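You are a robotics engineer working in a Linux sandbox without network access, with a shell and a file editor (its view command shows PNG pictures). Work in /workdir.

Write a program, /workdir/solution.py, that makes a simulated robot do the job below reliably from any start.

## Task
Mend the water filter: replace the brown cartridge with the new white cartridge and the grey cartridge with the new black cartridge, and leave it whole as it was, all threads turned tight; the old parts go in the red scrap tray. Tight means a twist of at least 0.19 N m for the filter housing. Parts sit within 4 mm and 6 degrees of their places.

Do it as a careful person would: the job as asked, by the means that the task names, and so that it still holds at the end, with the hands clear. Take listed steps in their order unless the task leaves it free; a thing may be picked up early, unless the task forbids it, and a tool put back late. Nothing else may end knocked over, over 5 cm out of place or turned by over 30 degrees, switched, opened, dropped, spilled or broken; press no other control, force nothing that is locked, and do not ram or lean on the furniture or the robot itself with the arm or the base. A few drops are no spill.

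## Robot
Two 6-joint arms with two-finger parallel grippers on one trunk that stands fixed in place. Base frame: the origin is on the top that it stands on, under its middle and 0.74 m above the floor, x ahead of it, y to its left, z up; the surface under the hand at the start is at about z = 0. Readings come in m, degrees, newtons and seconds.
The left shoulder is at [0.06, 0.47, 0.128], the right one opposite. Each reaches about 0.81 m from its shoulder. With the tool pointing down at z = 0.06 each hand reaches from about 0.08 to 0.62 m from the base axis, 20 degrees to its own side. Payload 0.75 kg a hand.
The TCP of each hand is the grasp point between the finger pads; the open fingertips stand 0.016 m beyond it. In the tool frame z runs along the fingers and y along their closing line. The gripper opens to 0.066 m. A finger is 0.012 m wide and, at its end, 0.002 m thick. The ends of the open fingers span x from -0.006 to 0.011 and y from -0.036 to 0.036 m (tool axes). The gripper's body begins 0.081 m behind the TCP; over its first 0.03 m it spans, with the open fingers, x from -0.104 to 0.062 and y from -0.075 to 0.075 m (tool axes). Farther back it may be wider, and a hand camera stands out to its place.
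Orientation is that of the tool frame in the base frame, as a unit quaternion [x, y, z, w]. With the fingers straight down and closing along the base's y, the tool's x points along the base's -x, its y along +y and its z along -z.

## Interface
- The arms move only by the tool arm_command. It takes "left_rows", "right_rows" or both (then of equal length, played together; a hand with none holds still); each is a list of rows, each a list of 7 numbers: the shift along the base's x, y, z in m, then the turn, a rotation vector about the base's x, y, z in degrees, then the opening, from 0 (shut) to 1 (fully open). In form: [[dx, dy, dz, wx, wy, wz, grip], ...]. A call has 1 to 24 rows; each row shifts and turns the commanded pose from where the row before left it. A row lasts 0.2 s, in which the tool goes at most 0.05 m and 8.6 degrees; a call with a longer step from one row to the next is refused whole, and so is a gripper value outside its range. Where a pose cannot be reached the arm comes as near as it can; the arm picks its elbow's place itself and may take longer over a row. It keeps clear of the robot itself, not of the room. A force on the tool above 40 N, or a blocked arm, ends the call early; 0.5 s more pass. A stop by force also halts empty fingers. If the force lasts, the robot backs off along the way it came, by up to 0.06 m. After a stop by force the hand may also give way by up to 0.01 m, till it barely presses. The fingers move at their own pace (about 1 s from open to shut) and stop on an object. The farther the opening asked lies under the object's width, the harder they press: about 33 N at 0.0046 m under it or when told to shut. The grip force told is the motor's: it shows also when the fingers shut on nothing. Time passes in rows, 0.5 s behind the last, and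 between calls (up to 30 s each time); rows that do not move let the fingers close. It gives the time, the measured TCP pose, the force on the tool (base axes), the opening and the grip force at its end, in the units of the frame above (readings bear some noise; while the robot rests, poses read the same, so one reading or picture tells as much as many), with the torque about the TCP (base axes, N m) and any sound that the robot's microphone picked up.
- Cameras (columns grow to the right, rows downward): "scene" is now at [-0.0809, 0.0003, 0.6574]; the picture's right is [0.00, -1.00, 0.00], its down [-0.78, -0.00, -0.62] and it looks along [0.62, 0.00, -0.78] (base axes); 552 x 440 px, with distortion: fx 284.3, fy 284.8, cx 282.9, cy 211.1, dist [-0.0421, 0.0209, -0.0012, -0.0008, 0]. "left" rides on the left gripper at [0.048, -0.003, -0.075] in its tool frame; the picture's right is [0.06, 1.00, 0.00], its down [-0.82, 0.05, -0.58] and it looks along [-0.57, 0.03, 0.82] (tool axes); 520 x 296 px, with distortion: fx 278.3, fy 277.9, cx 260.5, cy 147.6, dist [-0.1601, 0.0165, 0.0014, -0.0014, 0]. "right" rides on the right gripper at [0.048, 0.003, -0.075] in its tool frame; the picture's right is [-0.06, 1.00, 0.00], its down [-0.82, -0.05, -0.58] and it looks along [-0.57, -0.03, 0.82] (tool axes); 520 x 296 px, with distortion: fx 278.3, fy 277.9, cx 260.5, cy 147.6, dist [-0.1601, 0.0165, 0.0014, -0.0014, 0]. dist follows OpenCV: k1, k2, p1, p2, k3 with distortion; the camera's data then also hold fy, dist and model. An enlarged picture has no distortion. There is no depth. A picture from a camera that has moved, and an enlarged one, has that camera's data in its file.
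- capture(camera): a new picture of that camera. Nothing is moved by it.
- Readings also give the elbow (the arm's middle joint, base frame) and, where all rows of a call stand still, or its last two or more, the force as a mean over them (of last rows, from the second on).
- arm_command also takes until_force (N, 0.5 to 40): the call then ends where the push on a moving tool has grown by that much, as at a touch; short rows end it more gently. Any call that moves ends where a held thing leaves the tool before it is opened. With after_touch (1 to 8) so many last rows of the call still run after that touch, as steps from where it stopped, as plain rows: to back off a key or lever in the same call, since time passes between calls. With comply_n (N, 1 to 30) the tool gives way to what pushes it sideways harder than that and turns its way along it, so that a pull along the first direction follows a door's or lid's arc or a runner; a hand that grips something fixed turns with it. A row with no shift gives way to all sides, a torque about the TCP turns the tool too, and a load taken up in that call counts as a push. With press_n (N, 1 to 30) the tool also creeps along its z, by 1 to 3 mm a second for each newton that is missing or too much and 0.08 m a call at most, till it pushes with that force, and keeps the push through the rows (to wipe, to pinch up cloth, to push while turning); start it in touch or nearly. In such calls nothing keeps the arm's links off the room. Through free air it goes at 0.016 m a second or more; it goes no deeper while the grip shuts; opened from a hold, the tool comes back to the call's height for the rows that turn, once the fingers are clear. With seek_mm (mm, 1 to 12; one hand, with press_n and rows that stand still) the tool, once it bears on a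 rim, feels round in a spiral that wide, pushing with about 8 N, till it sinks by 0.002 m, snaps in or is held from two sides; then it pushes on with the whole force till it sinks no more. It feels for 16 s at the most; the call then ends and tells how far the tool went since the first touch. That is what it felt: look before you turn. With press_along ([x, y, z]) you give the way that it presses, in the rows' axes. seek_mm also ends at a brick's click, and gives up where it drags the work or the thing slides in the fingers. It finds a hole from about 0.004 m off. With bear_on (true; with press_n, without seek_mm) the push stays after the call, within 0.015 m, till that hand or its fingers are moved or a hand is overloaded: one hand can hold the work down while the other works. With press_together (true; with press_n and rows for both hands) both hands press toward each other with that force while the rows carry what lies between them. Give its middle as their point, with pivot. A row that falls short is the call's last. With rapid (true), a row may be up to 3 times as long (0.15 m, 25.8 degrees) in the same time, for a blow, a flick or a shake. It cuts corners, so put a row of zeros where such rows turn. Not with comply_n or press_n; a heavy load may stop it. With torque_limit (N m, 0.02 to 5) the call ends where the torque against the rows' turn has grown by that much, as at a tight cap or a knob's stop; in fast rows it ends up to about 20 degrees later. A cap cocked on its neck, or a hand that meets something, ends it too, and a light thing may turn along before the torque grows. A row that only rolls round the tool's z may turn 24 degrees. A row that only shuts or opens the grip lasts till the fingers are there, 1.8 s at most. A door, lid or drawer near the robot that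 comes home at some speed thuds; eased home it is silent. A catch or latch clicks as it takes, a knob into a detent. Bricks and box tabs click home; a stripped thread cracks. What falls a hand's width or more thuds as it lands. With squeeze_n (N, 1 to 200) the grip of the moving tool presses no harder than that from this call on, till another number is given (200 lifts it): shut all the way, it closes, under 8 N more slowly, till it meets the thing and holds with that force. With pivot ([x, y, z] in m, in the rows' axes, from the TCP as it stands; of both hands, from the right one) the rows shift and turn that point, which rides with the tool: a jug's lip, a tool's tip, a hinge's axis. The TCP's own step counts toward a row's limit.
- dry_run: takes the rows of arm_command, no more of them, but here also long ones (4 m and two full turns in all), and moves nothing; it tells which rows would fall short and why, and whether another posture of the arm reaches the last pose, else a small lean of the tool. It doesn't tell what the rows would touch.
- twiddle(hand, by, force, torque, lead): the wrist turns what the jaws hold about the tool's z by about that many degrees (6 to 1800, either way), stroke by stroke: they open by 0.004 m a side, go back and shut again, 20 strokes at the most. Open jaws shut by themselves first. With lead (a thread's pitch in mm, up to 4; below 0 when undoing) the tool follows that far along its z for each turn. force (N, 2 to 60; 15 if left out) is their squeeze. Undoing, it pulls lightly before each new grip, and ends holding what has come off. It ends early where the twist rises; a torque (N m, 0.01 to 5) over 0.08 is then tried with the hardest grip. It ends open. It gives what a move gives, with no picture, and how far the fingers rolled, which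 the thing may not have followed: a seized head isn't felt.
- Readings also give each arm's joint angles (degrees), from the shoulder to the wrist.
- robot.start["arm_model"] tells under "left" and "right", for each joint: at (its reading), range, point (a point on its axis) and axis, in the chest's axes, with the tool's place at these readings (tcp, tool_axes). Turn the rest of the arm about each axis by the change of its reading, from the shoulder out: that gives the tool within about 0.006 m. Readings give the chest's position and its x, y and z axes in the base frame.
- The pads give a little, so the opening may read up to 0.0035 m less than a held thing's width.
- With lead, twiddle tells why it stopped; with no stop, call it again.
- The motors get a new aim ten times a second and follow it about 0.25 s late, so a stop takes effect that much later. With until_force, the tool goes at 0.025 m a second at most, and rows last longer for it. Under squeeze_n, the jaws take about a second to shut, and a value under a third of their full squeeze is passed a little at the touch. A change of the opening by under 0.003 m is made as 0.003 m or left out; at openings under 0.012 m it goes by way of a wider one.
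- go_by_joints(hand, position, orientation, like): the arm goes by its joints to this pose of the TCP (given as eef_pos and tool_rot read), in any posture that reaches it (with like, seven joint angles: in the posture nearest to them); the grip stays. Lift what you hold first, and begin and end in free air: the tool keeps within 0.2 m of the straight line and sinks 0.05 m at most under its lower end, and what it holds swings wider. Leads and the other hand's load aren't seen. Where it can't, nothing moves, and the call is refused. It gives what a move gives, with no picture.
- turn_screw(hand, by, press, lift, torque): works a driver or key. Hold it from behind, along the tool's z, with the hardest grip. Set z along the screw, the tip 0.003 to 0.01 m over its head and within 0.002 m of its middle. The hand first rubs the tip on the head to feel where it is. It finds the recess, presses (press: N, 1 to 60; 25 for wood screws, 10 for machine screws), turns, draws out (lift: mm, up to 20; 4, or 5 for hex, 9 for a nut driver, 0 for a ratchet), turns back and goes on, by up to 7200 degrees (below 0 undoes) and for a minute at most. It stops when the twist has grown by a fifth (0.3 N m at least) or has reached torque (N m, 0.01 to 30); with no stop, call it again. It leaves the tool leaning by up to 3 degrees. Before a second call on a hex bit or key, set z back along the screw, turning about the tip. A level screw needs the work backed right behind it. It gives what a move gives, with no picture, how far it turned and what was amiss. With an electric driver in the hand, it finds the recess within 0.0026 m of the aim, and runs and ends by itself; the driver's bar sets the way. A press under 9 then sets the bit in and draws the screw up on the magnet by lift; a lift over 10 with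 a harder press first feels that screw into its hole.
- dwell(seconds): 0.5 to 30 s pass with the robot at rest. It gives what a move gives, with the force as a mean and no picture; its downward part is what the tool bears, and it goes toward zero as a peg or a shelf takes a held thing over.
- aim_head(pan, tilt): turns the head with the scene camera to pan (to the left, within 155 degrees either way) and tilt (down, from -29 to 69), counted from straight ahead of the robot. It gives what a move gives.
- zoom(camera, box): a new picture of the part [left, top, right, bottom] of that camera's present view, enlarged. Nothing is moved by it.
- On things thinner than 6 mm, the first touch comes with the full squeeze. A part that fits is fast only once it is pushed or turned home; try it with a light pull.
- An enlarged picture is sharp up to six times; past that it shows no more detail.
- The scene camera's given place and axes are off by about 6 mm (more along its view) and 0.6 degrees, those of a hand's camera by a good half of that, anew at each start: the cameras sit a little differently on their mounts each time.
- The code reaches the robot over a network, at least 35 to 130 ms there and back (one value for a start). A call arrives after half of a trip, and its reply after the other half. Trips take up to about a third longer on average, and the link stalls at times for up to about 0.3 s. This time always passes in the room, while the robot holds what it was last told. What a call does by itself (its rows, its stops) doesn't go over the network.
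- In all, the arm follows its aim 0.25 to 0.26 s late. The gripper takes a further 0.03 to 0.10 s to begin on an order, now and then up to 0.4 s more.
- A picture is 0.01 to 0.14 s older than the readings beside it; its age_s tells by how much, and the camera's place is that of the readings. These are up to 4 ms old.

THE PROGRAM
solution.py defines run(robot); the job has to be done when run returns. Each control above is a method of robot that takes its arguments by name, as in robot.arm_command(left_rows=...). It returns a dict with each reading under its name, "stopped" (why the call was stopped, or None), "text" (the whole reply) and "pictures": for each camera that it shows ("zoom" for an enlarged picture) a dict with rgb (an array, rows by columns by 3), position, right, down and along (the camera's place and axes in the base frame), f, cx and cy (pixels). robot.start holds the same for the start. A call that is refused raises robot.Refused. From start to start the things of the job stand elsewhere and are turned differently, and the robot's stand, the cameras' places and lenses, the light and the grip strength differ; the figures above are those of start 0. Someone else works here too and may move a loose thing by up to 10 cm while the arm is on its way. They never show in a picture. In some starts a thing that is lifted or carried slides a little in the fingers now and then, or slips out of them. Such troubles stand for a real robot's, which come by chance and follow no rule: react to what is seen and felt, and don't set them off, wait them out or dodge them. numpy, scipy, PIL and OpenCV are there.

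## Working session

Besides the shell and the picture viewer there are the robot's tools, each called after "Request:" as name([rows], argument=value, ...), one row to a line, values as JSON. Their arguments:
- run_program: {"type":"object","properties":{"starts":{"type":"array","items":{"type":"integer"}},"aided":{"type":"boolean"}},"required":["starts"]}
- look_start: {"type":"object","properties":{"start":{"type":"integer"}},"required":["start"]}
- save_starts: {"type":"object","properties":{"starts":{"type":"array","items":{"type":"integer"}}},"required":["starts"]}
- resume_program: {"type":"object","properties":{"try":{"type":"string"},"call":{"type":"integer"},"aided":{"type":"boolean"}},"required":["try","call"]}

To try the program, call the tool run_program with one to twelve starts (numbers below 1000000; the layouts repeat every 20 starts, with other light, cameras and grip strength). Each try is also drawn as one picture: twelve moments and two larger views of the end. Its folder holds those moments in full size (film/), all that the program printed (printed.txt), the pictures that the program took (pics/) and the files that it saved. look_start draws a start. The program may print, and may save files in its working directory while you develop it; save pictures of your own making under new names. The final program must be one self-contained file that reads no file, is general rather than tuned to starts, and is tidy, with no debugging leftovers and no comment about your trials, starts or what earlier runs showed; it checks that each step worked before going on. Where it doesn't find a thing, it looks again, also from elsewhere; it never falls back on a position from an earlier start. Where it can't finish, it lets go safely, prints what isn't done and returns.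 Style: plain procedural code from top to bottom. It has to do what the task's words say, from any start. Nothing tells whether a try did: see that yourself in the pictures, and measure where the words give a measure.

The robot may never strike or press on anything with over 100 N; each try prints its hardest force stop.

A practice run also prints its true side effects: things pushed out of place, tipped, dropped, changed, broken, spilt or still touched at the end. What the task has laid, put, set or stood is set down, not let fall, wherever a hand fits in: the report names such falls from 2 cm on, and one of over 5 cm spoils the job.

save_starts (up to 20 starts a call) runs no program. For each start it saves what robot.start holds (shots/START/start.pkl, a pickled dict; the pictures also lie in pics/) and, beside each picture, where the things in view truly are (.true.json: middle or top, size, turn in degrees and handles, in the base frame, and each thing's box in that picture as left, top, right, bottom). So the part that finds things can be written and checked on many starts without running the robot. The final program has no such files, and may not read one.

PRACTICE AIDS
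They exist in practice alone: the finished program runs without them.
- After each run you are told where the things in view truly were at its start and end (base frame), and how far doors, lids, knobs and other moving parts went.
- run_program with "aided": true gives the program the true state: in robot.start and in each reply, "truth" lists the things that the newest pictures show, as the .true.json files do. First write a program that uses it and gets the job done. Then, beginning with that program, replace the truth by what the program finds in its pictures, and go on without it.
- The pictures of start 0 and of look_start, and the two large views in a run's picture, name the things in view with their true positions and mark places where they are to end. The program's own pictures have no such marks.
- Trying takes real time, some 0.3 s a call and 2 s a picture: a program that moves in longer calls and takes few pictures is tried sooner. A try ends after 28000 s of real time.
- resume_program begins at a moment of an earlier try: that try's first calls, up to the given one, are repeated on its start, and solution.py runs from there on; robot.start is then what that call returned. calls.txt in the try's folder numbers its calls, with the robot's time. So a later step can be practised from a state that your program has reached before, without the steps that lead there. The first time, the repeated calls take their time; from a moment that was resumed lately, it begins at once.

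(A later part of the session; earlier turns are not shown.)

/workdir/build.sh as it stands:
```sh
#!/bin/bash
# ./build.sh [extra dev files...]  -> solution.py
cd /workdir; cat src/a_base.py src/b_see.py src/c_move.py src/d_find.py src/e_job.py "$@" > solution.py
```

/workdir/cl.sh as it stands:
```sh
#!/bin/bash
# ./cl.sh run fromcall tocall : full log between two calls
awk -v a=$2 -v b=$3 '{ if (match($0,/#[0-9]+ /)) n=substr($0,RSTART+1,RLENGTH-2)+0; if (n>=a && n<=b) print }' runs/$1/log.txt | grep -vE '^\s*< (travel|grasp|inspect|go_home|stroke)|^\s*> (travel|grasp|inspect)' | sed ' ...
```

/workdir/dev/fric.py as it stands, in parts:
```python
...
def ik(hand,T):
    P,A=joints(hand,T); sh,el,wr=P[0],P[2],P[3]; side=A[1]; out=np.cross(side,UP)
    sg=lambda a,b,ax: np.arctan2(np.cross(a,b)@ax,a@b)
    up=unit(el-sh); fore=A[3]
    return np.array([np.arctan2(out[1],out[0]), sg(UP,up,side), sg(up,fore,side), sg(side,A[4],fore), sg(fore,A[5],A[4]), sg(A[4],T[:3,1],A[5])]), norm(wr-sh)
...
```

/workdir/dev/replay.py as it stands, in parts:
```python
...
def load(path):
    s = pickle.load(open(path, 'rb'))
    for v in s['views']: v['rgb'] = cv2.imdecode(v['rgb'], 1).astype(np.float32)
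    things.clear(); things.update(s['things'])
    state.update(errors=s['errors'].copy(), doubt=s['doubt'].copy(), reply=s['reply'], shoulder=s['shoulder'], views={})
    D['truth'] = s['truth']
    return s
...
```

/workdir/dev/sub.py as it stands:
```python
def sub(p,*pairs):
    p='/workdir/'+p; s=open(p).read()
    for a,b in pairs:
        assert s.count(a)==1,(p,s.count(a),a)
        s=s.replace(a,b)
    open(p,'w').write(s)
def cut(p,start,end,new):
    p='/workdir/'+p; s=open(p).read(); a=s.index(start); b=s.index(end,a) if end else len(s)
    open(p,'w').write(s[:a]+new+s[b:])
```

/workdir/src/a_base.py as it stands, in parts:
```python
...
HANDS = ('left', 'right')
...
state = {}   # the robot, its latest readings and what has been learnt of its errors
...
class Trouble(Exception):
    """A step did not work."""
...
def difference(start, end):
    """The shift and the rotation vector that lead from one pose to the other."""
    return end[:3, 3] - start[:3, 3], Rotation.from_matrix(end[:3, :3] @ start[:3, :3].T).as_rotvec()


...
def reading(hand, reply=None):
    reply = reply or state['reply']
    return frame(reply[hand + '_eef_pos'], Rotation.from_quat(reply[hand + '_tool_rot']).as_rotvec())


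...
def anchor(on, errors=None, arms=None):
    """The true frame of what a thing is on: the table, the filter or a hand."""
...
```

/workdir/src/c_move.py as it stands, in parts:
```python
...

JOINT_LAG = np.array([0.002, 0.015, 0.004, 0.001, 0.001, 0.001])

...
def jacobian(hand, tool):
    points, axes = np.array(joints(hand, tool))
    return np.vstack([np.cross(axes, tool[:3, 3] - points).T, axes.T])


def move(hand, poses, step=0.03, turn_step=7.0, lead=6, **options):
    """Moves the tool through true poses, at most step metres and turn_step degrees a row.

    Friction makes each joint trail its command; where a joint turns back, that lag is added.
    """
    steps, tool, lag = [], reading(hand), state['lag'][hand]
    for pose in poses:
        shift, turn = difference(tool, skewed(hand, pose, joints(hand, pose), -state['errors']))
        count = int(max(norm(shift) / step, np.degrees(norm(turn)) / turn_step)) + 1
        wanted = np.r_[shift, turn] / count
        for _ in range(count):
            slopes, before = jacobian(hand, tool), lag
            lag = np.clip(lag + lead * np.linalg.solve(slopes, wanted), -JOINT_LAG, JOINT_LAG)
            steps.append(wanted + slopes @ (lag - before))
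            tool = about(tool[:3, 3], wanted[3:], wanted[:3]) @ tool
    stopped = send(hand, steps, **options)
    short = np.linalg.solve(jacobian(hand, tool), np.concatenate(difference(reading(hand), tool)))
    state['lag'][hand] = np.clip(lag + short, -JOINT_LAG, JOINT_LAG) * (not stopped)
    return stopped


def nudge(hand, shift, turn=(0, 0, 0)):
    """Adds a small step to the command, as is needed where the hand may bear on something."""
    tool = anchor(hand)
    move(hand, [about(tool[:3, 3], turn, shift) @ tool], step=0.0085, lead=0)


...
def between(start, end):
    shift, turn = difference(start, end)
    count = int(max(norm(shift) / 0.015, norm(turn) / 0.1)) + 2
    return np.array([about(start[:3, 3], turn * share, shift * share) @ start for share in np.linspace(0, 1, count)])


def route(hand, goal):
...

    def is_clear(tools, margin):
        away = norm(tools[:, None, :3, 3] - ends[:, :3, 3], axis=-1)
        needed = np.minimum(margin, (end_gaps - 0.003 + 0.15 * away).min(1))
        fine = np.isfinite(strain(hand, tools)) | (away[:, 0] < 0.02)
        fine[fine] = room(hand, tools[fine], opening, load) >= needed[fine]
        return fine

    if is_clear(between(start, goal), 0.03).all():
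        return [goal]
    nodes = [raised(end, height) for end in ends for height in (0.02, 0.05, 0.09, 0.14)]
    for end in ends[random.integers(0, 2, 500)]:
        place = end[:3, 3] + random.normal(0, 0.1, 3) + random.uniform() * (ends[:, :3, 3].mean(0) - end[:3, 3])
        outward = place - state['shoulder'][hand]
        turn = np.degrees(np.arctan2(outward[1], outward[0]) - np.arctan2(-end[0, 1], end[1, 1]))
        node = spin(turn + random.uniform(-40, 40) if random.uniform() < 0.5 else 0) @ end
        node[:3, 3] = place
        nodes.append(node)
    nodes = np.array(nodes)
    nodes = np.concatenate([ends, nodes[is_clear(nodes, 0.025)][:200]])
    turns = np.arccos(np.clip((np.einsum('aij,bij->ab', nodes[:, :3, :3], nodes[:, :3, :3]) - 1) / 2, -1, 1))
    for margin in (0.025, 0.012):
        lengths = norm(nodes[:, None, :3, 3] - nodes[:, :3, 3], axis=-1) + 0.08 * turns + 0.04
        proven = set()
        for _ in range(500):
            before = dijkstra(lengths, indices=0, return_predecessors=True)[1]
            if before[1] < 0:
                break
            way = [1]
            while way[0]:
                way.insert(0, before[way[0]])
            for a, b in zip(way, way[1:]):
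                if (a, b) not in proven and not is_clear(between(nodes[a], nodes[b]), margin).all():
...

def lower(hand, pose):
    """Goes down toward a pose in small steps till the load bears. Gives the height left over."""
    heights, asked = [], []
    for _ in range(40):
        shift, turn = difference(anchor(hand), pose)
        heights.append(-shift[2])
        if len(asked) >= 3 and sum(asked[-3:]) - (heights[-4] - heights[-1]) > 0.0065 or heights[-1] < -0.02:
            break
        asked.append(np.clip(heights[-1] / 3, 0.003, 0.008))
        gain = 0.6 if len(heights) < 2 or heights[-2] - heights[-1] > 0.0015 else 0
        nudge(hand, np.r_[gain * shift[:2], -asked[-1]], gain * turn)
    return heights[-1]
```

```bash
cd /workdir; W=160 ./cl.sh 023_start0 79 88 | grep -E '#|FIT' ; W=170 ./cl.sh 023_start1 150 223 | grep -E '#|FIT|< grasp' | tail -48
```

```text
 #80 l t=111.6 n=4 d [ 0.5 -0.2 -29.6] [-0. -0.2 -0.2] p [0.2782 0.5155 0.0959] F [0.1, 1.9, 4.5] T [-0.04, 0.29, 0.06] o 0.0153 
 #81 l t=112.4 n=1 d [ 0.8 -0.3 -6.7] [ 0.1 -0.1 -0.3] p [0.2781 0.5152 0.0883] F [0.8, -0.3, 3.5] T [0.02, 0.34, 0.07] o 0.0153 
 #82 l t=113.1 n=1 d [ 0.9 -0.1 -4.1] [ 0.1 -0. -0.3] p [0.2798 0.5162 0.0846] F [-0.1, 0.1, 3.8] T [-0.01, 0.3, 0.06] o 0.0153 
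 #83 l t=113.9 n=1 d [-0.2 -0.7 -3. ] [-0. 0.1 -0. ] p [0.2794 0.5151 0.0813] F [0.8, 1.4, 4.1] T [-0.01, 0.3, 0.07] o 0.0153 
 #84 l t=114.7 n=1 d [ 0.1 -0.1 -3. ] [-0. 0.1 -0. ] p [0.2787 0.5146 0.0788] F [0.9, -0.2, 3.8] T [0.04, 0.27, 0.09] o 0.0153 
 #85 l t=115.4 n=1 d [ 0.5 0.2 -3. ] [-0. -0. 0.1] p [0.2799 0.5144 0.0758] F [-1.1, 0.7, 9.4] T [-0.17, 0.53, 0.08] o 0.0153 
 #86 l t=116.2 n=1 d [-0.2 0.3 -3. ] [ 0. -0.1 0.2] p [0.2802 0.5144 0.0756] F [-2.0, -2.8, 23.4] T [-0.22, 0.57, 0.12] o 0.0153 
 #87 l t=116.9 n=1 d [ 0. 0. -3.] [-0. -0. -0.] p [0.282 0.5149 0.0751] F [-5.9, -3.3, 28.3] T [-0.21, 0.59, 0.08] o 0.0154 
 #88 l t=118.0 n=1 d [ 0. 0. -3.] [-0. -0. -0.] p [0.2827 0.5152 0.0746] F [-1.3, -0.9, 2.5] T [0.16, -0.31, -0.07] o 0.0154 stopped in row 1 (left hand): the f
 #176 r t=210.4 n=18 d [70.9 73.8 15.3] [-22.1 11.8 119.7] p [ 0.2798 -0.1223 0.2277] F [6.1, 11.3, 5.5] T [-0.21, 0.16, -0.06] o 0.0592 ['right hand out of reach, approa
 #177 r t=211.2 n=18 d [71.7 73.2 15.7] [-22.2 11.6 119.7] p [ 0.2785 -0.1214 0.2278] F [4.4, 8.0, 4.7] T [-0.05, 0.1, -0.03] o 0.0592 ['right hand out of reach, approach
 #178 r t=212.0 n=18 d [72.5 71.3 13.8] [-22.8 12.1 119.2] p [ 0.2777 -0.1212 0.2269] F [4.6, 10.2, 5.9] T [-0.28, 0.16, -0.07] o 0.0592 ['right hand out of reach, approa
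 FIT052 left housing socket ['right'] -> hidden m/v/w 0/0/0 sur 0 c=[ 0.3834 -0.0384 0.115 ] tilt=0.0 ERR=[3.4 1.6 0. ] ttilt=0 tyaw=-90.0
 #180 r t=213.2 n=18 d [ 93.3 71.1 -19.6] [-22.6 12.2 119. ] p [ 0.2771 -0.1208 0.2263] F [4.3, 8.9, 4.2] T [-0.24, 0.2, -0.06] o 0.0592 ['right hand out of reach, approa
 #181 r t=214.0 n=18 d [ 94.4 71.8 -17.2] [-22.5 12.2 118.7] p [ 0.2765 -0.12 0.2253] F [4.7, 9.3, 5.2] T [-0.21, 0.15, -0.06] o 0.0592 ['right hand out of reach, approac
 #182 r t=214.7 n=18 d [ 95. 71. -16.2] [-22.6 12.2 118.6] p [ 0.2754 -0.1194 0.2256] F [3.6, 7.2, 5.9] T [-0.28, 0.16, -0.08] o 0.0592 ['right hand out of reach, approac
 #183 r t=215.5 n=18 d [ 96.1 70.4 -16.5] [-22.5 12.1 118.4] p [ 0.2753 -0.1193 0.2252] F [0.5, 2.1, 1.9] T [-0.2, 0.06, -0.07] o 0.0592 ['right hand out of reach, approa
 #184 r t=216.2 n=18 d [ 96.2 70.3 -16.1] [-22.5 12.1 118.4] p [ 0.2743 -0.1185 0.2246] F [0.2, -1.3, 1.2] T [0.2, -0.02, 0.01] o 0.0592 ['right hand out of reach, approa
 #185 r t=217.0 n=18 d [ 97.2 69.5 -15.5] [-22.6 12. 118.1] p [ 0.2738 -0.1182 0.2246] F [0.3, 1.0, 2.7] T [-0.06, 0.08, -0.04] o 0.0592 ['right hand out of reach, approa
 #186 r t=217.8 n=18 d [ 97.7 69.2 -15.5] [-22.7 12.2 117.9] p [ 0.273 -0.1177 0.2244] F [3.5, 5.1, 5.8] T [-0.22, 0.2, -0.11] o 0.0592 ['right hand out of reach, approac
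 #187 r t=218.6 n=18 d [ 98.5 68.7 -15.3] [-22.7 12.2 117.9] p [ 0.2724 -0.1173 0.2231] F [3.1, 5.0, 5.5] T [-0.2, 0.17, -0.07] o 0.0592 ['right hand out of reach, approa
 #188 r t=219.3 n=18 d [ 99.1 68.3 -14. ] [-22.8 12.2 117.6] p [ 0.2715 -0.1167 0.2218] F [2.9, 5.1, 5.2] T [-0.23, 0.22, -0.12] o 0.0592 ['right hand out of reach, appro
 #189 r t=220.1 n=18 d [ 99.8 67.5 -13.1] [-22.8 12.3 117.3] p [ 0.2705 -0.1163 0.2205] F [2.1, 5.9, 5.4] T [-0.22, 0.15, -0.03] o 0.0592 ['right hand out of reach, appro
 FIT053 left housing socket ['right'] -> hidden m/v/w 0/0/0 sur 0 c=[ 0.3834 -0.0384 0.115 ] tilt=0.0 ERR=[3.4 1.6 0. ] ttilt=0 tyaw=-90.0
 #191 r t=221.3 n=18 d [115.5 66.3 -39.4] [-23.3 12.6 117. ] p [ 0.2694 -0.1154 0.2203] F [1.3, 1.8, 2.9] T [-0.22, 0.17, -0.05] o 0.0592 ['right hand out of reach, appro
 #192 r t=222.0 n=18 d [115.9 64. -24.9] [-21.3 11.6 116.8] p [ 0.2694 -0.1154 0.2201] F [0.4, 2.3, 3.7] T [-0.21, 0.17, -0.03] o 0.0592 ['right hand out of reach, approa
 #193 r t=222.8 n=18 d [115.9 64. -24.7] [-21.3 11.6 116.8] p [ 0.2686 -0.1141 0.2192] F [2.0, 4.4, 4.9] T [-0.2, 0.2, -0.08] o 0.0592 ['right hand out of reach, approach
 #194 r t=223.6 n=18 d [116.3 61.7 -26.9] [-22.3 12.1 116.2] p [ 0.2682 -0.114 0.2183] F [1.8, 6.0, 5.5] T [-0.25, 0.16, -0.05] o 0.0592 ['right hand out of reach, approa
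 #195 r t=224.3 n=18 d [116.7 61.6 -26. ] [-22.3 12.1 116.2] p [ 0.2677 -0.1136 0.2181] F [2.4, 5.5, 5.6] T [-0.2, 0.2, -0.07] o 0.0592 ['right hand out of reach, approac
 #196 r t=225.1 n=17 d [117.2 61.3 -26. ] [-22.4 12.3 116. ] p [ 0.2673 -0.1132 0.2171] F [2.1, 4.9, 5.4] T [-0.25, 0.17, -0.07] o 0.0592 ['right hand out of reach, appro
 #197 r t=225.8 n=17 d [117.6 60.9 -25.2] [-22.5 12.3 115.9] p [ 0.2669 -0.1128 0.2167] F [2.0, 4.5, 5.2] T [-0.24, 0.2, -0.05] o 0.0592 ['right hand out of reach, approa
 #198 r t=226.6 n=17 d [118. 60.5 -24.7] [-22.5 12.3 115.8] p [ 0.266 -0.1122 0.2155] F [3.1, 4.3, 4.5] T [-0.12, 0.16, -0.06] o 0.0592 ['right hand out of reach, approac
 #199 r t=227.4 n=17 d [118.9 59.9 -24. ] [-22.6 12.4 115.5] p [ 0.2655 -0.1119 0.2151] F [2.1, 5.5, 5.2] T [-0.23, 0.15, -0.11] o 0.0592 ['right hand out of reach, appro
 #200 r t=228.2 n=17 d [119.5 59.7 -24.1] [-22.8 12.7 115.4] p [ 0.2647 -0.1116 0.2146] F [2.3, 4.5, 4.8] T [-0.27, 0.18, -0.08] o 0.0592 ['right hand out of reach, appro
 FIT054 left housing socket ['right'] -> hidden m/v/w 0/0/0 sur 0 c=[ 0.3834 -0.0384 0.115 ] tilt=0.0 ERR=[3.4 1.6 0. ] ttilt=0 tyaw=-90.0
 #202 r t=229.3 n=17 d [120.3 59.4 -23.9] [-22.7 12.7 115.1] p [ 0.2639 -0.1111 0.2143] F [2.9, 5.1, 4.9] T [-0.2, 0.18, -0.11] o 0.0592 ['right hand out of reach, approa
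 #203 r t=230.1 n=17 d [121.1 59. -23.9] [-22.9 12.7 114.9] p [ 0.2631 -0.1108 0.2137] F [2.3, 5.2, 4.6] T [-0.25, 0.15, -0.07] o 0.0592 ['right hand out of reach, approa
 #204 r t=230.9 n=17 d [121.9 58.7 -23.9] [-23. 12.8 114.7] p [ 0.2624 -0.1103 0.2124] F [2.6, 4.8, 4.9] T [-0.2, 0.19, -0.14] o 0.0592 ['right hand out of reach, approac
 #205 r t=231.6 n=17 d [122.6 58.2 -22.7] [-23. 12.9 114.5] p [ 0.2614 -0.1102 0.2121] F [2.7, 6.1, 4.9] T [-0.22, 0.15, -0.09] o 0.0592 ['right hand out of reach, approa
 #206 r t=232.4 n=17 d [123.7 58.2 -23.1] [-23.2 13. 114.3] p [ 0.2614 -0.1102 0.2121] F [1.4, 2.9, 4.9] T [-0.27, 0.17, -0.07] o 0.0592 ['right hand out of reach, approa
 #207 r t=233.2 n=17 d [123.7 58.2 -23. ] [-23. 13.1 114.1] p [ 0.2603 -0.1095 0.2105] F [2.7, 5.5, 5.0] T [-0.22, 0.18, -0.07] o 0.0592 ['right hand out of reach, approa
 #208 r t=233.9 n=17 d [124.9 57.8 -21.4] [-23. 13.1 113.8] p [ 0.2602 -0.1095 0.2103] F [2.0, 4.2, 5.0] T [-0.22, 0.19, -0.07] o 0.0592 ['right hand out of reach, approa
 #209 r t=234.7 n=17 d [125. 57.8 -21.2] [-23. 13.1 113.8] p [ 0.2594 -0.1088 0.2083] F [2.1, 6.7, 5.3] T [-0.26, 0.09, -0.11] o 0.0592 ['right hand out of reach, approac
 #210 r t=235.5 n=17 d [126.5 58.3 -18.4] [-23.1 13.5 113.3] p [ 0.2595 -0.1086 0.2078] F [2.6, 5.5, 4.2] T [-0.29, 0.07, -0.12] o 0.0592 ['right hand out of reach, appro
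 #211 r t=236.2 n=17 d [126.3 58.1 -17.6] [-23.1 13.3 113.2] p [ 0.2585 -0.1081 0.2056] F [3.8, 7.6, 4.0] T [-0.25, 0.09, -0.05] o 0.0592 ['right hand out of reach, appro
 FIT055 left housing socket ['sceneZ'] -> seen m/v/w 59/73/198 sur 0 c=[ 0.3834 -0.0384 0.1145] tilt=0.2 ERR=[ 3.4 1.6 -0.5] ttilt=0 tyaw=-90.0
 #213 r t=237.5 n=15 d [127.3 57.6 -15.4] [-23. 13.3 112.9] p [ 0.258 -0.1079 0.2053] F [2.2, 5.4, 3.3] T [-0.24, 0.13, -0.11] o 0.0592 ['right hand out of reach, approac
 #214 r t=238.2 n=15 d [127.9 57.5 -15.5] [-23.2 13.3 112.8] p [ 0.257 -0.107 0.2057] F [2.0, 4.9, 3.2] T [-0.2, 0.15, -0.07] o 0.0592 ['right hand out of reach, approach
 #215 r t=239.0 n=15 d [128.9 56.7 -17.4] [-23.6 13.8 112.3] p [ 0.2564 -0.1065 0.2045] F [3.5, 6.9, 5.5] T [-0.31, 0.06, -0.06] o 0.0592 ['right hand out of reach, appro
 #216 r t=239.8 n=15 d [129.6 56.3 -16.5] [-23.8 13.7 112.1] p [ 0.2559 -0.1059 0.2037] F [3.7, 6.6, 4.7] T [-0.24, 0.19, -0.11] o 0.0592 ['right hand out of reach, appro
 #217 r t=240.7 n=15 d [130.1 55.8 -16.3] [-23.9 13.7 111.8] p [ 0.2551 -0.106 0.2029] F [3.1, 7.7, 4.7] T [-0.25, 0.16, -0.09] o 0.0592 ['right hand out of reach, approa
 #218 r t=241.5 n=15 d [130.9 55.9 -15.5] [-23.8 13.7 111.9] p [ 0.2539 -0.1055 0.2017] F [3.5, 8.7, 3.6] T [-0.26, 0.16, -0.03] o 0.0592 ['right hand out of reach, appro
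 #219 r t=242.3 n=15 d [132.2 55.6 -16.6] [-24.2 14. 111.3] p [ 0.2535 -0.1055 0.2014] F [3.5, 8.3, 5.8] T [-0.2, 0.13, -0.1] o 0.0592 ['right hand out of reach, approach
 #220 r t=243.0 n=15 d [132.7 55.7 -17.1] [-24.2 14.3 111.2] p [ 0.253 -0.1052 0.2009] F [3.3, 6.1, 3.5] T [-0.26, 0.13, -0.09] o 0.0592 ['right hand out of reach, approa
 #221 r t=243.8 n=15 d [133.2 55.5 -17.1] [-24.4 14.1 111.1] p [ 0.2523 -0.1045 0.2001] F [3.3, 9.2, 4.4] T [-0.24, 0.15, -0.07] o 0.0592 ['right hand out of reach, appro
 #222 r t=244.6 n=15 d [133.9 55. -17.9] [-24.7 14.4 110.7] p [ 0.2517 -0.1045 0.1987] F [3.8, 8.3, 4.6] T [-0.26, 0.09, -0.09] o 0.0592 ['right hand out of reach, approa
 #223 r t=246.1 n=1 d [0. 0. 0.] [0. 0. 0.] p [ 0.2512 -0.1044 0.1985] F [2.7, 8.2, 4.2] T [-0.25, 0.15, -0.05] o 0.0 
```

```bash
cd /workdir; grep -m2 "out of reach" runs/023_start1/log.txt | sed 's/  */ /g' | cut -c1-420; python3 - <<'E'
import pickle,numpy as np
np.set_printoptions(precision=3,suppress=True,linewidth=200)
s,c=pickle.load(open('/workdir/runs/023_start1/calls.pkl','rb'))
print(s['arm_model']['right']['range'])
k=[i for i,x in enumerate(c) if x[0]>=140 and x[0]<=168]
for i in k:
    n,_,a,r=c[i]
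    if 'right_rows' in a: print(n,len(a['right_rows']),np.sum(a['right_rows'],0)[3:6].round(),r['right_eef_pos'],r['right_joint angles'])
E
grep -E "plan_strokes|> (unscrew|approach|travel)" runs/023_start1/log.txt | tail -6
```

```text
 #120 arm_c r t=165.8 n=24 d [-133.9 86. 12.5] [-30.8 28.6 159.3] p [ 0.3418 -0.1391 0.2727] F [-1.1, -4.0, -2.1] T [0.27, -0.17, 0.04] o 0.066 ['right hand out of reach, approached as far as the arm can: row 8 (row 8: joint 5 at its end (1 is at the shoulder); short by 0.007 m and 7.0 degrees)']
 #121 arm_c r t=166.8 n=2 d [-11. 7.5 0.3] [-2.6 2.4 13.3] p [ 0.3358 -0.1363 0.2726] F [-0.4, -0.4, 1.4] T [0.26, -0.13, 0.03] o 0.066 ['right hand out of reach, approached as far as the arm can: row 2 (row 2: joint 5 at its end (1 is at the shoulder); short by 0.007 m and 7.0 degrees)']
[[-175.0, 175.0], [-104.0, 70.0], [0.0, 0.0], [2.0, 178.0], [-175.0, 175.0], [-105.0, 126.0], [-175.0, 175.0]]
140 13 [22. 20. 79.] [0.3107, -0.1136, 0.2234] [60.0, 33.4, 0.0, 45.4, -13.5, 123.0, -175.1]
141 12 [22. 19. 79.] [0.3096, -0.1134, 0.2244] [60.2, 32.9, 0.0, 45.9, -13.5, 122.6, -175.1]
142 12 [21. 19. 79.] [0.3087, -0.113, 0.2246] [60.3, 32.8, 0.0, 46.1, -13.5, 122.4, -175.1]
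145 19 [ 16.  30. 127.] [0.3075, -0.1135, 0.2253] [60.5, 32.0, 0.0, 47.2, -13.5, 121.7, -175.1]
146 19 [ 14.  31. 127.] [0.3069, -0.1135, 0.2255] [60.5, 31.9, 0.0, 47.2, -13.5, 121.7, -175.3]
147 19 [ 14.  31. 127.] [0.3051, -0.114, 0.2254] [60.6, 31.3, 0.0, 48.3, -13.2, 121.1, -175.2]
148 19 [ 14.  30. 127.] [0.3047, -0.1148, 0.2254] [60.6, 31.0, 0.0, 48.7, -13.1, 120.9, -175.2]
149 19 [ 14.  30. 127.] [0.303, -0.1153, 0.2253] [60.8, 30.7, 0.0, 49.3, -13.1, 120.7, -175.2]
150 19 [ 14.  30. 127.] [0.3014, -0.1149, 0.225] [61.0, 30.1, 0.0, 50.2, -13.0, 119.9, -175.1]
151 19 [ 14.  30. 126.] [0.3014, -0.1149, 0.2251] [61.0, 30.1, 0.0, 50.2, -13.0, 119.9, -175.2]
152 19 [ 14.  30. 126.] [0.3002, -0.1153, 0.2239] [61.1, 29.9, 0.0, 50.9, -13.0, 119.7, -175.2]
153 19 [ 14.  30. 126.] [0.2988, -0.116, 0.2239] [61.2, 29.6, 0.0, 51.4, -13.0, 119.5, -175.2]
154 19 [ 14.  30. 126.] [0.2975, -0.1157, 0.2242] [61.3, 29.2, 0.0, 51.9, -12.7, 119.2, -175.2]
155 19 [ 16.  29. 126.] [0.2964, -0.1173, 0.2238] [61.4, 28.6, 0.0, 52.9, -12.7, 118.7, -175.2]
156 19 [ 17.  28. 126.] [0.2954, -0.1178, 0.224] [61.5, 27.9, 0.0, 53.9, -12.6, 117.9, -175.2]
157 19 [ 17.  28. 126.] [0.2938, -0.1188, 0.2253] [61.6, 27.4, 0.0, 54.5, -12.7, 117.8, -175.2]
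158 19 [ 16.  28. 126.] [0.293, -0.12, 0.2262] [61.6, 27.1, 0.0, 54.9, -12.6, 117.8, -175.3]
159 19 [ 16.  28. 126.] [0.2923, -0.1207, 0.2262] [61.7, 26.9, 0.0, 55.2, -12.6, 117.6, -175.3]
160 19 [ 16.  28. 126.] [0.2902, -0.1222, 0.2273] [61.9, 25.8, 0.0, 56.6, -12.6, 116.8, -175.3]
161 19 [ 16.  28. 126.] [0.2892, -0.1234, 0.2279] [61.9, 25.4, 0.0, 57.2, -12.6, 116.6, -175.3]
162 19 [ 16.  28. 126.] [0.2883, -0.1247, 0.2284] [61.9, 24.7, 0.0, 58.1, -12.4, 116.0, -175.3]
163 19 [ 16.  27. 125.] [0.2874, -0.1259, 0.2286] [61.9, 24.3, 0.0, 58.8, -12.4, 115.8, -175.3]
164 19 [ 16.  27. 125.] [0.2867, -0.1266, 0.229] [61.9, 24.1, 0.0, 59.0, -12.4, 115.8, -175.3]
168 1 [0. 0. 0.] [0.2858, -0.1266, 0.2293] [62.2, 23.9, 0.0, 59.2, -12.6, 115.6, -175.3]
      > travel right 0.02 (call 144)
  > unscrew left housing (call 166)
    > plan_strokes left housing True (call 166)
    < plan_strokes cpu 0.2  c=[ 0.3834 -0.0383  0.115 ] tilt=0.0 ERR=[3.4 1.7 0. ] ttilt=0 tyaw=-90.0
    > approach right left housing (call 167)
      > travel right (call 168)
```

```bash
cd /workdir; python3 - <<'E'
import pickle,numpy as np,sys
sys.path.insert(0,'/workdir/dev')
from fric import *
np.set_printoptions(precision=3,suppress=True,linewidth=200)
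s,c=pickle.load(open('/workdir/runs/023_start1/calls.pkl','rb'))
state['shoulder']={h:np.add(s['chest position'],s['arm_model'][h]['point'][1]) for h in HANDS}
for n,_,a,r in c:
    if 108<=n<=134 and 'right_rows' in a: print(n,len(a['right_rows']),np.sum(a['right_rows'],0)[3:6].round(),r['right_eef_pos'],r['right_joint angles'],np.degrees(ik('right',reading('right',r))[0]).round(), 'reach' in str(r.get('text','')))
E
./cl.sh 023_start1 116 123 | cut -c1-120
```

```text
111 17 [ 34. -20. 107.] [0.4357, -0.3128, 0.3248] [9.4, 16.8, 0.0, 53.7, 31.2, 115.6, -89.1] [  9.  28.  42.  31. 116. -89.] False
114 9 [-19.  -0. -60.] [0.2878, -0.2111, 0.321] [48.7, -7.4, 0.0, 81.1, -0.1, 95.8, -3.2] [49.  4. 70. -0. 96. -3.] False
117 15 [-13.   3.  99.] [0.3811, -0.166, 0.2744] [43.4, 22.4, 0.0, 49.9, 0.0, 111.4, -106.6] [  43.   34.   39.   -0.  111. -107.] False
120 24 [-31.  29. 159.] [0.3418, -0.1391, 0.2727] [52.3, 30.4, 0.0, 38.3, -7.3, 125.2, -148.2] [  52.   42.   27.   -7.  125. -148.] False
121 2 [-3.  2. 13.] [0.3358, -0.1363, 0.2726] [53.7, 30.4, 0.0, 38.6, -8.7, 125.5, -154.5] [  54.   42.   28.   -9.  125. -154.] False
122 18 [-24.  21. 120.] [0.3332, -0.1336, 0.2664] [54.6, 30.9, 0.0, 39.3, -9.8, 125.5, -158.0] [  55.   42.   28.  -10.  126. -158.] False
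123 18 [-23.  21. 116.] [0.3306, -0.1306, 0.2612] [55.4, 31.4, 0.0, 39.8, -10.5, 125.5, -160.7] [  55.   43.   28.  -11.  126. -161.] False
124 17 [-22.  21. 112.] [0.3253, -0.1231, 0.2489] [57.4, 32.9, 0.0, 40.3, -13.0, 125.4, -169.9] [  57.   44.   29.  -13.  125. -170.] False
125 16 [-19.  19. 102.] [0.3211, -0.1176, 0.2397] [58.7, 34.0, 0.0, 40.6, -14.1, 125.3, -175.1] [  59.   45.   29.  -14.  126. -175.] False
126 15 [-17.  18.  97.] [0.3199, -0.1169, 0.2369] [58.9, 34.5, 0.0, 40.6, -14.4, 125.7, -175.3] [  59.   46.   29.  -14.  126. -175.] False
127 15 [-16.  18.  96.] [0.319, -0.1162, 0.2368] [59.1, 34.5, 0.0, 40.7, -14.4, 125.7, -175.3] [  59.   46.   29.  -14.  126. -175.] False
128 15 [-16.  18.  96.] [0.3181, -0.1162, 0.2362] [59.2, 34.5, 0.0, 40.8, -14.4, 125.7, -175.2] [  59.   46.   29.  -14.  126. -175.] False
129 15 [-16.  18.  96.] [0.3167, -0.1151, 0.2356] [59.5, 34.5, 0.0, 40.9, -14.7, 125.6, -175.2] [  60.   46.   30.  -15.  126. -175.] False
130 15 [-16.  19.  96.] [0.3153, -0.1146, 0.2345] [59.7, 34.5, 0.0, 41.2, -14.7, 125.6, -175.2] [  60.   46.   30.  -15.  126. -175.] False
133 13 [20. 21. 80.] [0.3147, -0.1142, 0.2334] [59.8, 34.5, 0.0, 41.4, -14.7, 125.6, -175.1] [  60.   46.   30.  -15.  126. -175.] False
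134 13 [22. 20. 80.] [0.3142, -0.1134, 0.2298] [59.8, 34.5, 0.0, 42.2, -14.3, 125.0, -175.2] [  60.   46.   31.  -14.  125. -175.] False
 #117 r t=162.2 n=15 d [ 97.9 50.4 -50.5] [-12.6 2.7 99. ] p [ 0.3811 -0.166 0.2744] F [-11.7, -11.4, -10.8] T [0.25, -0
 #118 dwell r t=163.2 n=1 d [0. 0. 0.] [0. 0. 0.] p [ 0.3813 -0.1655 0.2753] F [-11.2, -10.8, -9.1] T [0.26, -0.19, -0.0
 FIT043 filter filter ['right'] -> seen m/v/w 164/197/328 sur 3 c=[ 0.3833 -0.0386 0.115 ] tilt=0.0 ERR=[3.3 1.4 0. ] tt
 #120 r t=165.8 n=24 d [-133.9 86. 12.5] [-30.8 28.6 159.3] p [ 0.3418 -0.1391 0.2727] F [-1.1, -4.0, -2.1] T [0.27, -0.
 #121 r t=166.8 n=2 d [-11. 7.5 0.3] [-2.6 2.4 13.3] p [ 0.3358 -0.1363 0.2726] F [-0.4, -0.4, 1.4] T [0.26, -0.13, 0.03
 #122 r t=167.8 n=18 d [-97. 67.7 7.2] [-24.5 21.4 119.7] p [ 0.3332 -0.1336 0.2664] F [-1.8, -4.0, 0.2] T [0.12, -0.06,
 #123 r t=168.7 n=18 d [-94.5 65. 13.4] [-22.9 21.1 115.7] p [ 0.3306 -0.1306 0.2612] F [-0.4, -1.4, 0.8] T [0.16, -0.05
```

```bash
cd /workdir; cat > /tmp/e4.py <<'E'
import sys; sys.path.insert(0,'/workdir/dev')
from sub import *
sub('src/c_move.py',("""    short = np.linalg.solve(jacobian(hand, tool), np.concatenate(difference(reading(hand), tool)))
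""","""    shift, turn = difference(reading(hand), tool)
    if 'out of reach' in state['reply']['text'] and max(norm(shift), 0.1 * norm(turn)) > 0.02:
        raise Trouble(f'the {hand} hand falls short')
    short = np.linalg.solve(jacobian(hand, tool), np.r_[shift, turn])
"""),
("    if is_clear(between(start, goal), 0.03).all():","    if norm(difference(start, goal)[1]) < LONGEST_TURN and is_clear(between(start, goal), 0.03).all():"),
("axis=-1) + 0.08 * turns + 0.04\n","axis=-1) + 0.08 * turns + 0.04\n        lengths[turns > LONGEST_TURN] = 0\n"),
("JOINT_LAG = np","LONGEST_TURN = np.radians(160)  # in one go, so that its direction is beyond doubt\nJOINT_LAG = np"))
cut('src/c_move.py','def lower(','@@END','''def lower(hand, pose):
    """Goes down toward a pose in small steps till the load bears. Gives the height left over."""
    heights, forces, asked = [], [], []
    for _ in range(40):
        shift, turn = difference(anchor(hand), pose)
        heights.append(-shift[2])
        forces.append(state['reply'][hand + '_wrist_force'][2])
        sunk = -np.diff(heights)
        held_up = len(asked) >= 3 and sum(asked[-3:]) - sum(sunk[-3:]) > 0.0065
        pushed = len(asked) >= 2 and sunk[-1] < asked[-1] / 2 and forces[-1] > max(min(forces[1:]), 3) + 9
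        if held_up or pushed or heights[-1] < -0.02:
            break
        asked.append(np.clip(heights[-1] / 3, 0.003, 0.008))
        gain = 0.6 if len(heights) < 2 or sunk[-1] > 0.0015 else 0
        nudge(hand, np.r_[gain * shift[:2], -asked[-1]], gain * turn)
    return heights[-1]


@@END''') if '@@END' in open('src/c_move.py').read() else None
E
printf '@@END' >> src/c_move.py; python3 /tmp/e4.py; sed -i 's/@@END//g' src/c_move.py; tail -8 src/c_move.py; ./build.sh dev/tail.py; python3 -c "import solution"
```

```text
        if held_up or pushed or heights[-1] < -0.02:
            break
        asked.append(np.clip(heights[-1] / 3, 0.003, 0.008))
        gain = 0.6 if len(heights) < 2 or sunk[-1] > 0.0015 else 0
        nudge(hand, np.r_[gain * shift[:2], -asked[-1]], gain * turn)
    return heights[-1]
```

Request:
run_program(starts=[0,1], aided=true)

```text
start 0: the program ran to its end; ended at 668 s after 474 calls; force stops 1, the hardest at 40 N; side effects: wf cap1 is still touched; picture: runs/024_start0/film.png
truly, at the start (base frame, m): white cartridge middle [0.144, 0.128, 0.06], turned 6.0 degrees; black cartridge middle [0.356, 0.31, 0.06], turned 30.0 degrees; filter housing middle [0.33, 0.16, 0.115], turned -90.0 degrees; filter housing middle [0.33, 0.02, 0.115], turned -90.0 degrees; white filter cover middle [0.33, 0.09, 0.176], turned -90.0 degrees; brown cartridge middle [0.33, 0.16, 0.096], turned -90.0 degrees; grey cartridge middle [0.33, 0.02, 0.096], turned -90.0 degrees; red scrap tray top [0.27, -0.22, 0.004], turned -90.0 degrees; leaflet middle [0.569, 0.396, 0.133], turned -100.0 degrees; red scrap tray middle [0.27, -0.22, 0.02], turned -90.0 degrees
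truly, at the end (base frame, m): white cartridge middle [0.144, 0.128, 0.06], turned 6.0 degrees; black cartridge middle [0.356, 0.31, 0.06], turned 30.0 degrees; filter housing middle [0.158, 0.273, 0.067], turned -155.0 degrees; filter housing middle [0.33, 0.02, 0.124], turned -76.0 degrees; white filter cover middle [0.308, 0.542, 0.036], turned 90.0 degrees; brown cartridge middle [0.331, 0.161, 0.096], turned -107.0 degrees; grey cartridge middle [0.33, 0.02, 0.096], turned -90.0 degrees; red scrap tray top [0.27, -0.22, 0.004], turned -90.0 degrees; red scrap tray middle [0.27, -0.22, 0.02], turned -90.0 degrees
FAILED Trouble('stopped in row 1 (left hand): the force on the tool passed its limit at 40 N (the readings are from after the stop); the commanded pose is now the measured one') ['bring', 'unscrew', 'settle', 'move', 'send']
calls 474 clock 668.3 cpu 54

start 1: the program ran to its end; ended at 278 s after 202 calls; force stops 1, the hardest at 40 N; side effects: wf cap0 is still touched; picture: runs/024_start1/film.png
truly, at the start (base frame, m): white cartridge middle [0.392, 0.1, 0.06], turned 75.0 degrees; black cartridge middle [0.238, 0.075, 0.06], turned 151.0 degrees; filter housing middle [0.38, -0.04, 0.115], turned -90.0 degrees; filter housing middle [0.38, -0.18, 0.115], turned -90.0 degrees; white filter cover middle [0.38, -0.11, 0.176], turned -90.0 degrees; brown cartridge middle [0.38, -0.04, 0.096], turned -90.0 degrees; grey cartridge middle [0.38, -0.18, 0.096], turned -90.0 degrees; red scrap tray top [0.32, -0.42, 0.004], turned -90.0 degrees; red scrap tray middle [0.32, -0.42, 0.02], turned -90.0 degrees
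truly, at the end (base frame, m): white cartridge middle [0.392, 0.1, 0.06], turned 75.0 degrees; black cartridge middle [0.238, 0.075, 0.06], turned 151.0 degrees; filter housing middle [0.38, -0.04, 0.116], turned 80.0 degrees; filter housing middle [0.38, -0.18, 0.115], turned -90.0 degrees; white filter cover middle [0.127, -0.182, 0.036], turned -150.0 degrees; brown cartridge middle [0.38, -0.04, 0.096], turned -90.0 degrees; grey cartridge middle [0.38, -0.18, 0.096], turned -90.0 degrees; red scrap tray top [0.32, -0.42, 0.004], turned -90.0 degrees; leaflet middle [0.654, 0.196, 0.133], turned -100.0 degrees; red scrap tray middle [0.32, -0.42, 0.02], turned -90.0 degrees
FAILED Trouble('stopped in row 1 (right hand): the force on the tool passed its limit at 40 N (the readings are from after the stop); the commanded pose is now the measured one') ['bring', 'unscrew', 'stroke', 'settle', 'move', 'send']
calls 202 clock 277.7 cpu 40
```

```bash
cd /workdir; W=150 ./cl.sh 024_start0 452 474 | grep -E '#|FIT|< grasp' ; echo; W=150 ./cl.sh 024_start1 165 202 | grep -E '#|FIT|< grasp'
```

```text
 #452 l t=640.3 n=16 d [ 2.4 -2. -12.2] [ 0.6 -2.9 121. ] p [0.3321 0.0206 0.1958] F [-3.3, 14.3, -3.5] T [-1.22, 0.04, -0.21] o 0.0381 
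 #453 l t=641.5 n=3 d [-0.1 0.1 19.9] [-0. 0. 0.1] p [0.332 0.0202 0.1965] F [-3.5, 20.7, -25.2] T [-0.92, -0.42, -0.01] o 0.0385 
 #454 l t=642.7 n=3 d [ 0.1 -0.1 -19.9] [ 0. -0. -0.1] p [0.332 0.0204 0.1962] F [4.9, -13.6, 11.7] T [0.44, 0.25, 0.14] o 0.0385 
 #455 l t=644.5 n=1 d [0. 0. 0.] [0. 0. 0.] p [0.3315 0.0201 0.196 ] F [0.0, -1.8, 1.0] T [0.15, -0.04, 0.1] o 0.0585 
 #456 l t=648.2 n=16 d [ 1.2 -0.2 -7.3] [ -2.4 7.1 -120.7] p [0.3299 0.0217 0.1899] F [-12.4, 13.5, -6.2] T [-0.14, -0.19, 0.1] o 0.0585 
 #457 l t=649.0 n=1 d [ 0.6 -1.1 0.7] [-2.6 -2.6 -0.3] p [0.3314 0.0193 0.1812] F [9.0, -9.5, 7.7] T [0.33, 0.31, -0.15] o 0.0592 
 #458 l t=649.7 n=1 d [-0.3 1.7 9.4] [-1.1 -1.5 0.3] p [0.3313 0.0192 0.1817] F [9.4, -13.1, 4.3] T [0.24, 0.28, -0.09] o 0.0592 
 #459 l t=650.5 n=1 d [1.5 2.8 8.9] [-0.6 -0.8 0.7] p [0.3327 0.0201 0.1908] F [10.7, -14.0, 4.7] T [0.23, 0.15, -0.13] o 0.0585 
 #460 l t=651.2 n=1 d [-1.3 1. -0.1] [ 0.3 0.4 -0.1] p [0.3346 0.0212 0.1927] F [8.2, -10.9, 1.0] T [-0.24, -0.19, 0.13] o 0.0585 
 #461 l t=652.0 n=1 d [ -2.8 -1.1 -10.8] [ 1.1 1.2 -0.5] p [0.3333 0.0228 0.1899] F [6.6, -8.6, 1.7] T [-0.19, -0.18, 0.07] o 0.0585 
 #462 l t=652.8 n=1 d [-1.5 -1.8 -1.9] [ 0.3 0.4 -0.3] p [0.3302 0.0232 0.1897] F [-4.1, 5.9, -5.2] T [-0.21, -0.18, 0.11] o 0.0585 
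 #463 l t=653.5 n=1 d [ 2.3 -1.3 0.9] [-0.4 -0.2 0.1] p [0.3305 0.0224 0.1947] F [-7.7, 11.2, -5.3] T [-0.13, -0.21, 0.07] o 0.0585 
 #464 l t=654.3 n=1 d [ 1.1 -0.9 -4.4] [-0.1 0.1 0.2] p [0.3304 0.0216 0.1951] F [-3.8, 4.9, 0.5] T [0.31, 0.14, -0.08] o 0.0585 
 #465 l t=655.1 n=1 d [ 1.2 -0.3 -4.5] [ 0.2 -0. 0. ] p [0.3321 0.0195 0.1942] F [1.7, -2.4, 5.0] T [0.33, 0.14, -0.09] o 0.0585 
 #466 l t=656.3 n=1 d [0. 0. 0.] [0. 0. 0.] p [0.33 0.0206 0.1926] F [4.5, -1.7, 13.7] T [0.62, 0.12, -0.18] o 0.0379 
 #467 l t=660.0 n=16 d [ 0.8 -2.4 3.8] [ -1. -3.7 120.9] p [0.3325 0.017 0.1972] F [-4.4, 11.5, -5.3] T [-0.82, -0.14, -0.18] o 0.0379 
 #468 l t=661.2 n=3 d [-0.1 0.1 19.9] [-0. 0. 0.1] p [0.332 0.0171 0.2102] F [-7.2, 18.8, -9.2] T [-0.3, -0.01, -0.13] o 0.0379 
 #469 l t=664.4 n=13 d [-0.3 2.3 -3. ] [ -3.1 2.7 -61.1] p [0.3325 0.0186 0.1934] F [3.0, -9.1, 2.6] T [0.65, -0.52, 0.02] o 0.0379 
 #470 l t=665.1 n=1 d [-0.8 0.8 13.8] [-2.2 -1.5 0.8] p [0.3324 0.0187 0.1935] F [7.2, -14.1, -2.0] T [0.68, 0.1, -0.07] o 0.0379 
 #471 l t=665.9 n=1 d [-0.4 0.2 15. ] [-1.3 -1.4 0.2] p [0.3323 0.0187 0.1935] F [5.0, -7.3, -18.8] T [-0.21, 0.01, -0.08] o 0.0379 
 #472 l t=666.6 n=1 d [-0.6 0.7 13.8] [-1.1 -1.2 -0.9] p [0.3323 0.0187 0.1935] F [6.0, -10.2, -24.0] T [0.1, 0.2, 0.11] o 0.0379 
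 #473 l t=667.6 n=1 d [-0.7 0.8 13.7] [-1.1 -1.1 -0.6] p [0.3321 0.0187 0.1937] F [0.4, -1.5, -39.2] T [-0.45, -0.11, 0.05] o 0.0379 
 #474 l t=668.3 n=1 d [-0.4 0.7 13.5] [-1.3 -0.8 0.3] p [0.3322 0.0187 0.1938] F [-1.1, 2.9, -5.0] T [-0.07, -0.06, 0.0] o 0.0379 stopped in row 1 (le

 #165 r t=225.0 n=1 d [-0.4 -0.6 10.2] [ 0.9 -0.5 -0. ] p [ 0.3843 -0.0489 0.1817] F [3.3, 5.7, -1.1] T [-0.18, -0.01, -0.09] o 0.0588 
 #166 r t=225.8 n=1 d [ 2.4 -1. 2.7] [ 0.1 -0.3 -0.2] p [ 0.3848 -0.0488 0.1842] F [-0.4, -1.9, -5.7] T [0.16, 0.01, 0.12] o 0.0588 
 #167 r t=227.4 n=1 d [0. 0. 0.] [0. 0. 0.] p [ 0.3852 -0.049 0.1856] F [-0.7, -5.5, -5.4] T [0.07, -0.34, 0.06] o 0.0384 
 #168 r t=231.2 n=16 d [ -0.6 2.8 -13.3] [ 2.6 5.7 122. ] p [ 0.3841 -0.047 0.189 ] F [-12.7, -8.1, -1.5] T [0.43, -1.09, -0.19] o 0.0388 
 #169 r t=232.6 n=1 d [0. 0. 0.] [0. 0. 0.] p [ 0.384 -0.0471 0.189 ] F [-5.7, -5.4, -4.1] T [0.22, -0.1, -0.06] o 0.0588 
 #170 r t=236.4 n=16 d [ 2.6 1.1 -16.7] [ -5.7 -6.5 -122.6] p [ 0.3866 -0.0487 0.1744] F [-7.0, -13.7, 0.8] T [0.23, -0.02, 0.19] o 0.0595 
 #171 r t=237.3 n=1 d [-1.3 -1.8 14. ] [ 0.9 -1.2 0.4] p [ 0.3863 -0.0487 0.1749] F [-0.2, -3.4, -0.4] T [0.17, -0.05, 0.15] o 0.0595 
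 #172 r t=238.1 n=1 d [-0.3 -0.6 10.5] [ 1.1 -0.9 0.4] p [ 0.3867 -0.0485 0.1754] F [0.5, 0.3, -0.5] T [0.09, -0.06, 0.0] o 0.0592 
 #173 r t=238.8 n=1 d [-0.7 -0.8 10. ] [ 1.2 -0.8 0.1] p [ 0.386 -0.0479 0.1932] F [8.1, 15.0, 4.2] T [-0.23, 0.2, -0.11] o 0.0588 
 #174 r t=239.6 n=1 d [ 0.9 -0.5 -17.9] [-1.7 1.4 -0.4] p [ 0.3846 -0.0479 0.1927] F [-3.2, -5.8, -1.4] T [0.22, -0.14, 0.13] o 0.0588 
 #175 r t=240.4 n=1 d [ 1.4 -1.4 -7.3] [-0.8 0.6 -0.1] p [ 0.3852 -0.0501 0.1885] F [1.5, 2.6, 4.5] T [-0.18, 0.0, -0.09] o 0.0588 
 #176 r t=241.2 n=1 d [ 1.3 1.8 -1.4] [-0. 0.1 0.3] p [ 0.3859 -0.0488 0.1821] F [-6.3, -10.0, -2.9] T [-0.04, -0.1, 0.02] o 0.0588 
 #177 r t=242.0 n=1 d [-1.5 -1.6 13.5] [ 1.3 -0.8 0.1] p [ 0.3867 -0.0483 0.18 ] F [3.8, 8.5, -0.5] T [0.16, 0.04, 0.0] o 0.0588 
 #178 r t=242.8 n=1 d [-0.2 -0.1 7.3] [ 0.4 -0.5 -0.2] p [ 0.386 -0.0491 0.1841] F [3.0, 3.6, -2.7] T [0.15, 0.01, 0.07] o 0.0588 
 #179 r t=243.9 n=1 d [0. 0. 0.] [0. 0. 0.] p [ 0.3859 -0.049 0.1844] F [3.6, 4.7, 0.7] T [0.02, -0.31, 0.02] o 0.0388 
 #180 r t=247.8 n=16 d [ 0.2 1.8 -12.6] [ 2.7 5.9 121.9] p [ 0.3838 -0.0464 0.1879] F [-15.3, -8.0, -2.6] T [0.53, -1.19, -0.21] o 0.0391 
 #181 r t=249.2 n=1 d [0. 0. 0.] [0. 0. 0.] p [ 0.3838 -0.0466 0.1879] F [-4.8, -5.1, -3.2] T [0.21, -0.11, -0.05] o 0.0592 
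 FIT056 left housing socket ['sceneZ'] -> seen m/v/w 165/179/201 sur 0 c=[ 0.3836 -0.0389 0.1162] tilt=0.2 ERR=[ 3.6 1.1 -0.8] ttilt=0 tyaw=174.0
 #183 r t=253.4 n=16 d [ 2.5 0.8 -17.5] [ -5.6 -6.6 -123.1] p [ 0.3868 -0.0495 0.1766] F [-8.2, -12.6, -0.4] T [0.4, -0.02, 0.18] o 0.0592 
 #184 r t=254.4 n=1 d [-1.1 -0.4 13.9] [ 1. -1.3 1. ] p [ 0.387 -0.0498 0.1773] F [0.1, -0.9, -1.7] T [-0.04, 0.12, -0.05] o 0.0592 
 #185 r t=255.2 n=1 d [-1. 0.5 6.4] [ 0.9 -0.8 0.7] p [ 0.3875 -0.048 0.1774] F [6.5, 13.8, 4.8] T [-0.22, 0.23, -0.17] o 0.0595 
 #186 r t=256.2 n=1 d [-1.7 -1.2 6.1] [ 0.6 -0.2 -0. ] p [ 0.3864 -0.048 0.1814] F [6.9, 12.3, 0.4] T [-0.03, 0.02, -0.04] o 0.0592 
 #187 r t=256.9 n=1 d [ 0.8 -2.3 2.3] [ 0.3 -0. -0.4] p [ 0.3858 -0.0493 0.1857] F [7.7, 15.0, 3.7] T [-0.22, 0.1, -0.1] o 0.0592 
 #188 r t=257.7 n=1 d [ 0.7 0.9 -13.4] [-1.2 0.7 -0.4] p [ 0.385 -0.0509 0.1816] F [-3.2, -4.2, -2.2] T [0.15, -0.14, 0.11] o 0.0592 
 #189 r t=258.4 n=1 d [1. 1.6 2.1] [0.1 0. 0.2] p [ 0.3855 -0.051 0.1837] F [-5.3, -9.8, -5.8] T [0.19, -0.16, 0.1] o 0.0592 
 #190 r t=259.2 n=1 d [-0.5 2.8 0.1] [ 0.1 -0.2 0.4] p [ 0.386 -0.0501 0.1856] F [-5.2, -8.9, -3.7] T [-0.09, 0.0, -0.08] o 0.0592 
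 #191 r t=260.0 n=1 d [-0.3 0.7 -2.1] [-0.1 0.2 -0.1] p [ 0.3861 -0.0498 0.1858] F [-3.9, -7.4, -2.2] T [-0.27, 0.12, -0.13] o 0.0592 
 #192 r t=260.7 n=1 d [ 0.1 0.4 -2. ] [-0.2 0. -0.1] p [ 0.3863 -0.0486 0.1858] F [-7.5, -13.3, -6.0] T [0.14, -0.19, 0.13] o 0.0592 
 #193 r t=262.4 n=1 d [0. 0. 0.] [0. 0. 0.] p [ 0.3863 -0.049 0.1857] F [-3.5, -5.2, 2.8] T [0.18, 0.22, 0.14] o 0.0388 
 #194 r t=266.4 n=16 d [-0.8 0.7 1.1] [ 4. 5. 122.1] p [ 0.3837 -0.0457 0.1881] F [-15.1, -14.0, -0.4] T [0.48, -0.81, -0.21] o 0.0394 
 #195 r t=268.6 n=1 d [0. 0. 0.] [0. 0. 0.] p [ 0.3836 -0.0459 0.188 ] F [0.9, 0.5, -0.3] T [0.15, 0.02, -0.01] o 0.0592 
 #196 r t=272.9 n=16 d [ 2.7 0.1 -16.6] [ -6. -6.9 -122.9] p [ 0.389 -0.0485 0.1702] F [-6.6, -13.0, -5.3] T [0.62, -0.19, 0.21] o 0.0588 
 #197 r t=273.6 n=1 d [-3. -0.8 14.4] [ 1.4 -1.6 1.6] p [ 0.3889 -0.0485 0.1699] F [5.8, 9.8, 3.5] T [-0.07, 0.29, -0.23] o 0.0588 
 #198 r t=274.4 n=1 d [-2.9 -0.8 14.7] [ 1.4 -0.9 0.9] p [ 0.3889 -0.0486 0.1697] F [12.2, 17.0, -4.8] T [-0.17, 0.13, -0.22] o 0.0588 
 #199 r t=275.1 n=1 d [-3.1 -0.7 14.8] [ 1.5 -0.7 -0.3] p [ 0.389 -0.0486 0.1695] F [19.5, 21.9, -12.3] T [-0.3, 0.05, -0.03] o 0.0588 
 #200 r t=275.9 n=1 d [-3. -0.4 15.7] [ 1.6 -0.6 -0.6] p [ 0.389 -0.0488 0.1695] F [21.6, 20.3, -23.3] T [0.1, -0.27, 0.19] o 0.0588 
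 #201 r t=276.7 n=1 d [-3. -0.5 15.1] [ 1.2 -0.6 -0.1] p [ 0.3869 -0.0491 0.1741] F [15.5, 9.1, -29.3] T [0.25, -0.34, 0.15] o 0.0588 
 #202 r t=277.7 n=1 d [-1. -0.4 10.1] [ 0.8 -0.5 1.2] p [ 0.386 -0.0483 0.1761] F [0.7, 0.7, 2.2] T [-0.11, 0.05, 0.05] o 0.0568 stopped in row 1 (rig
```

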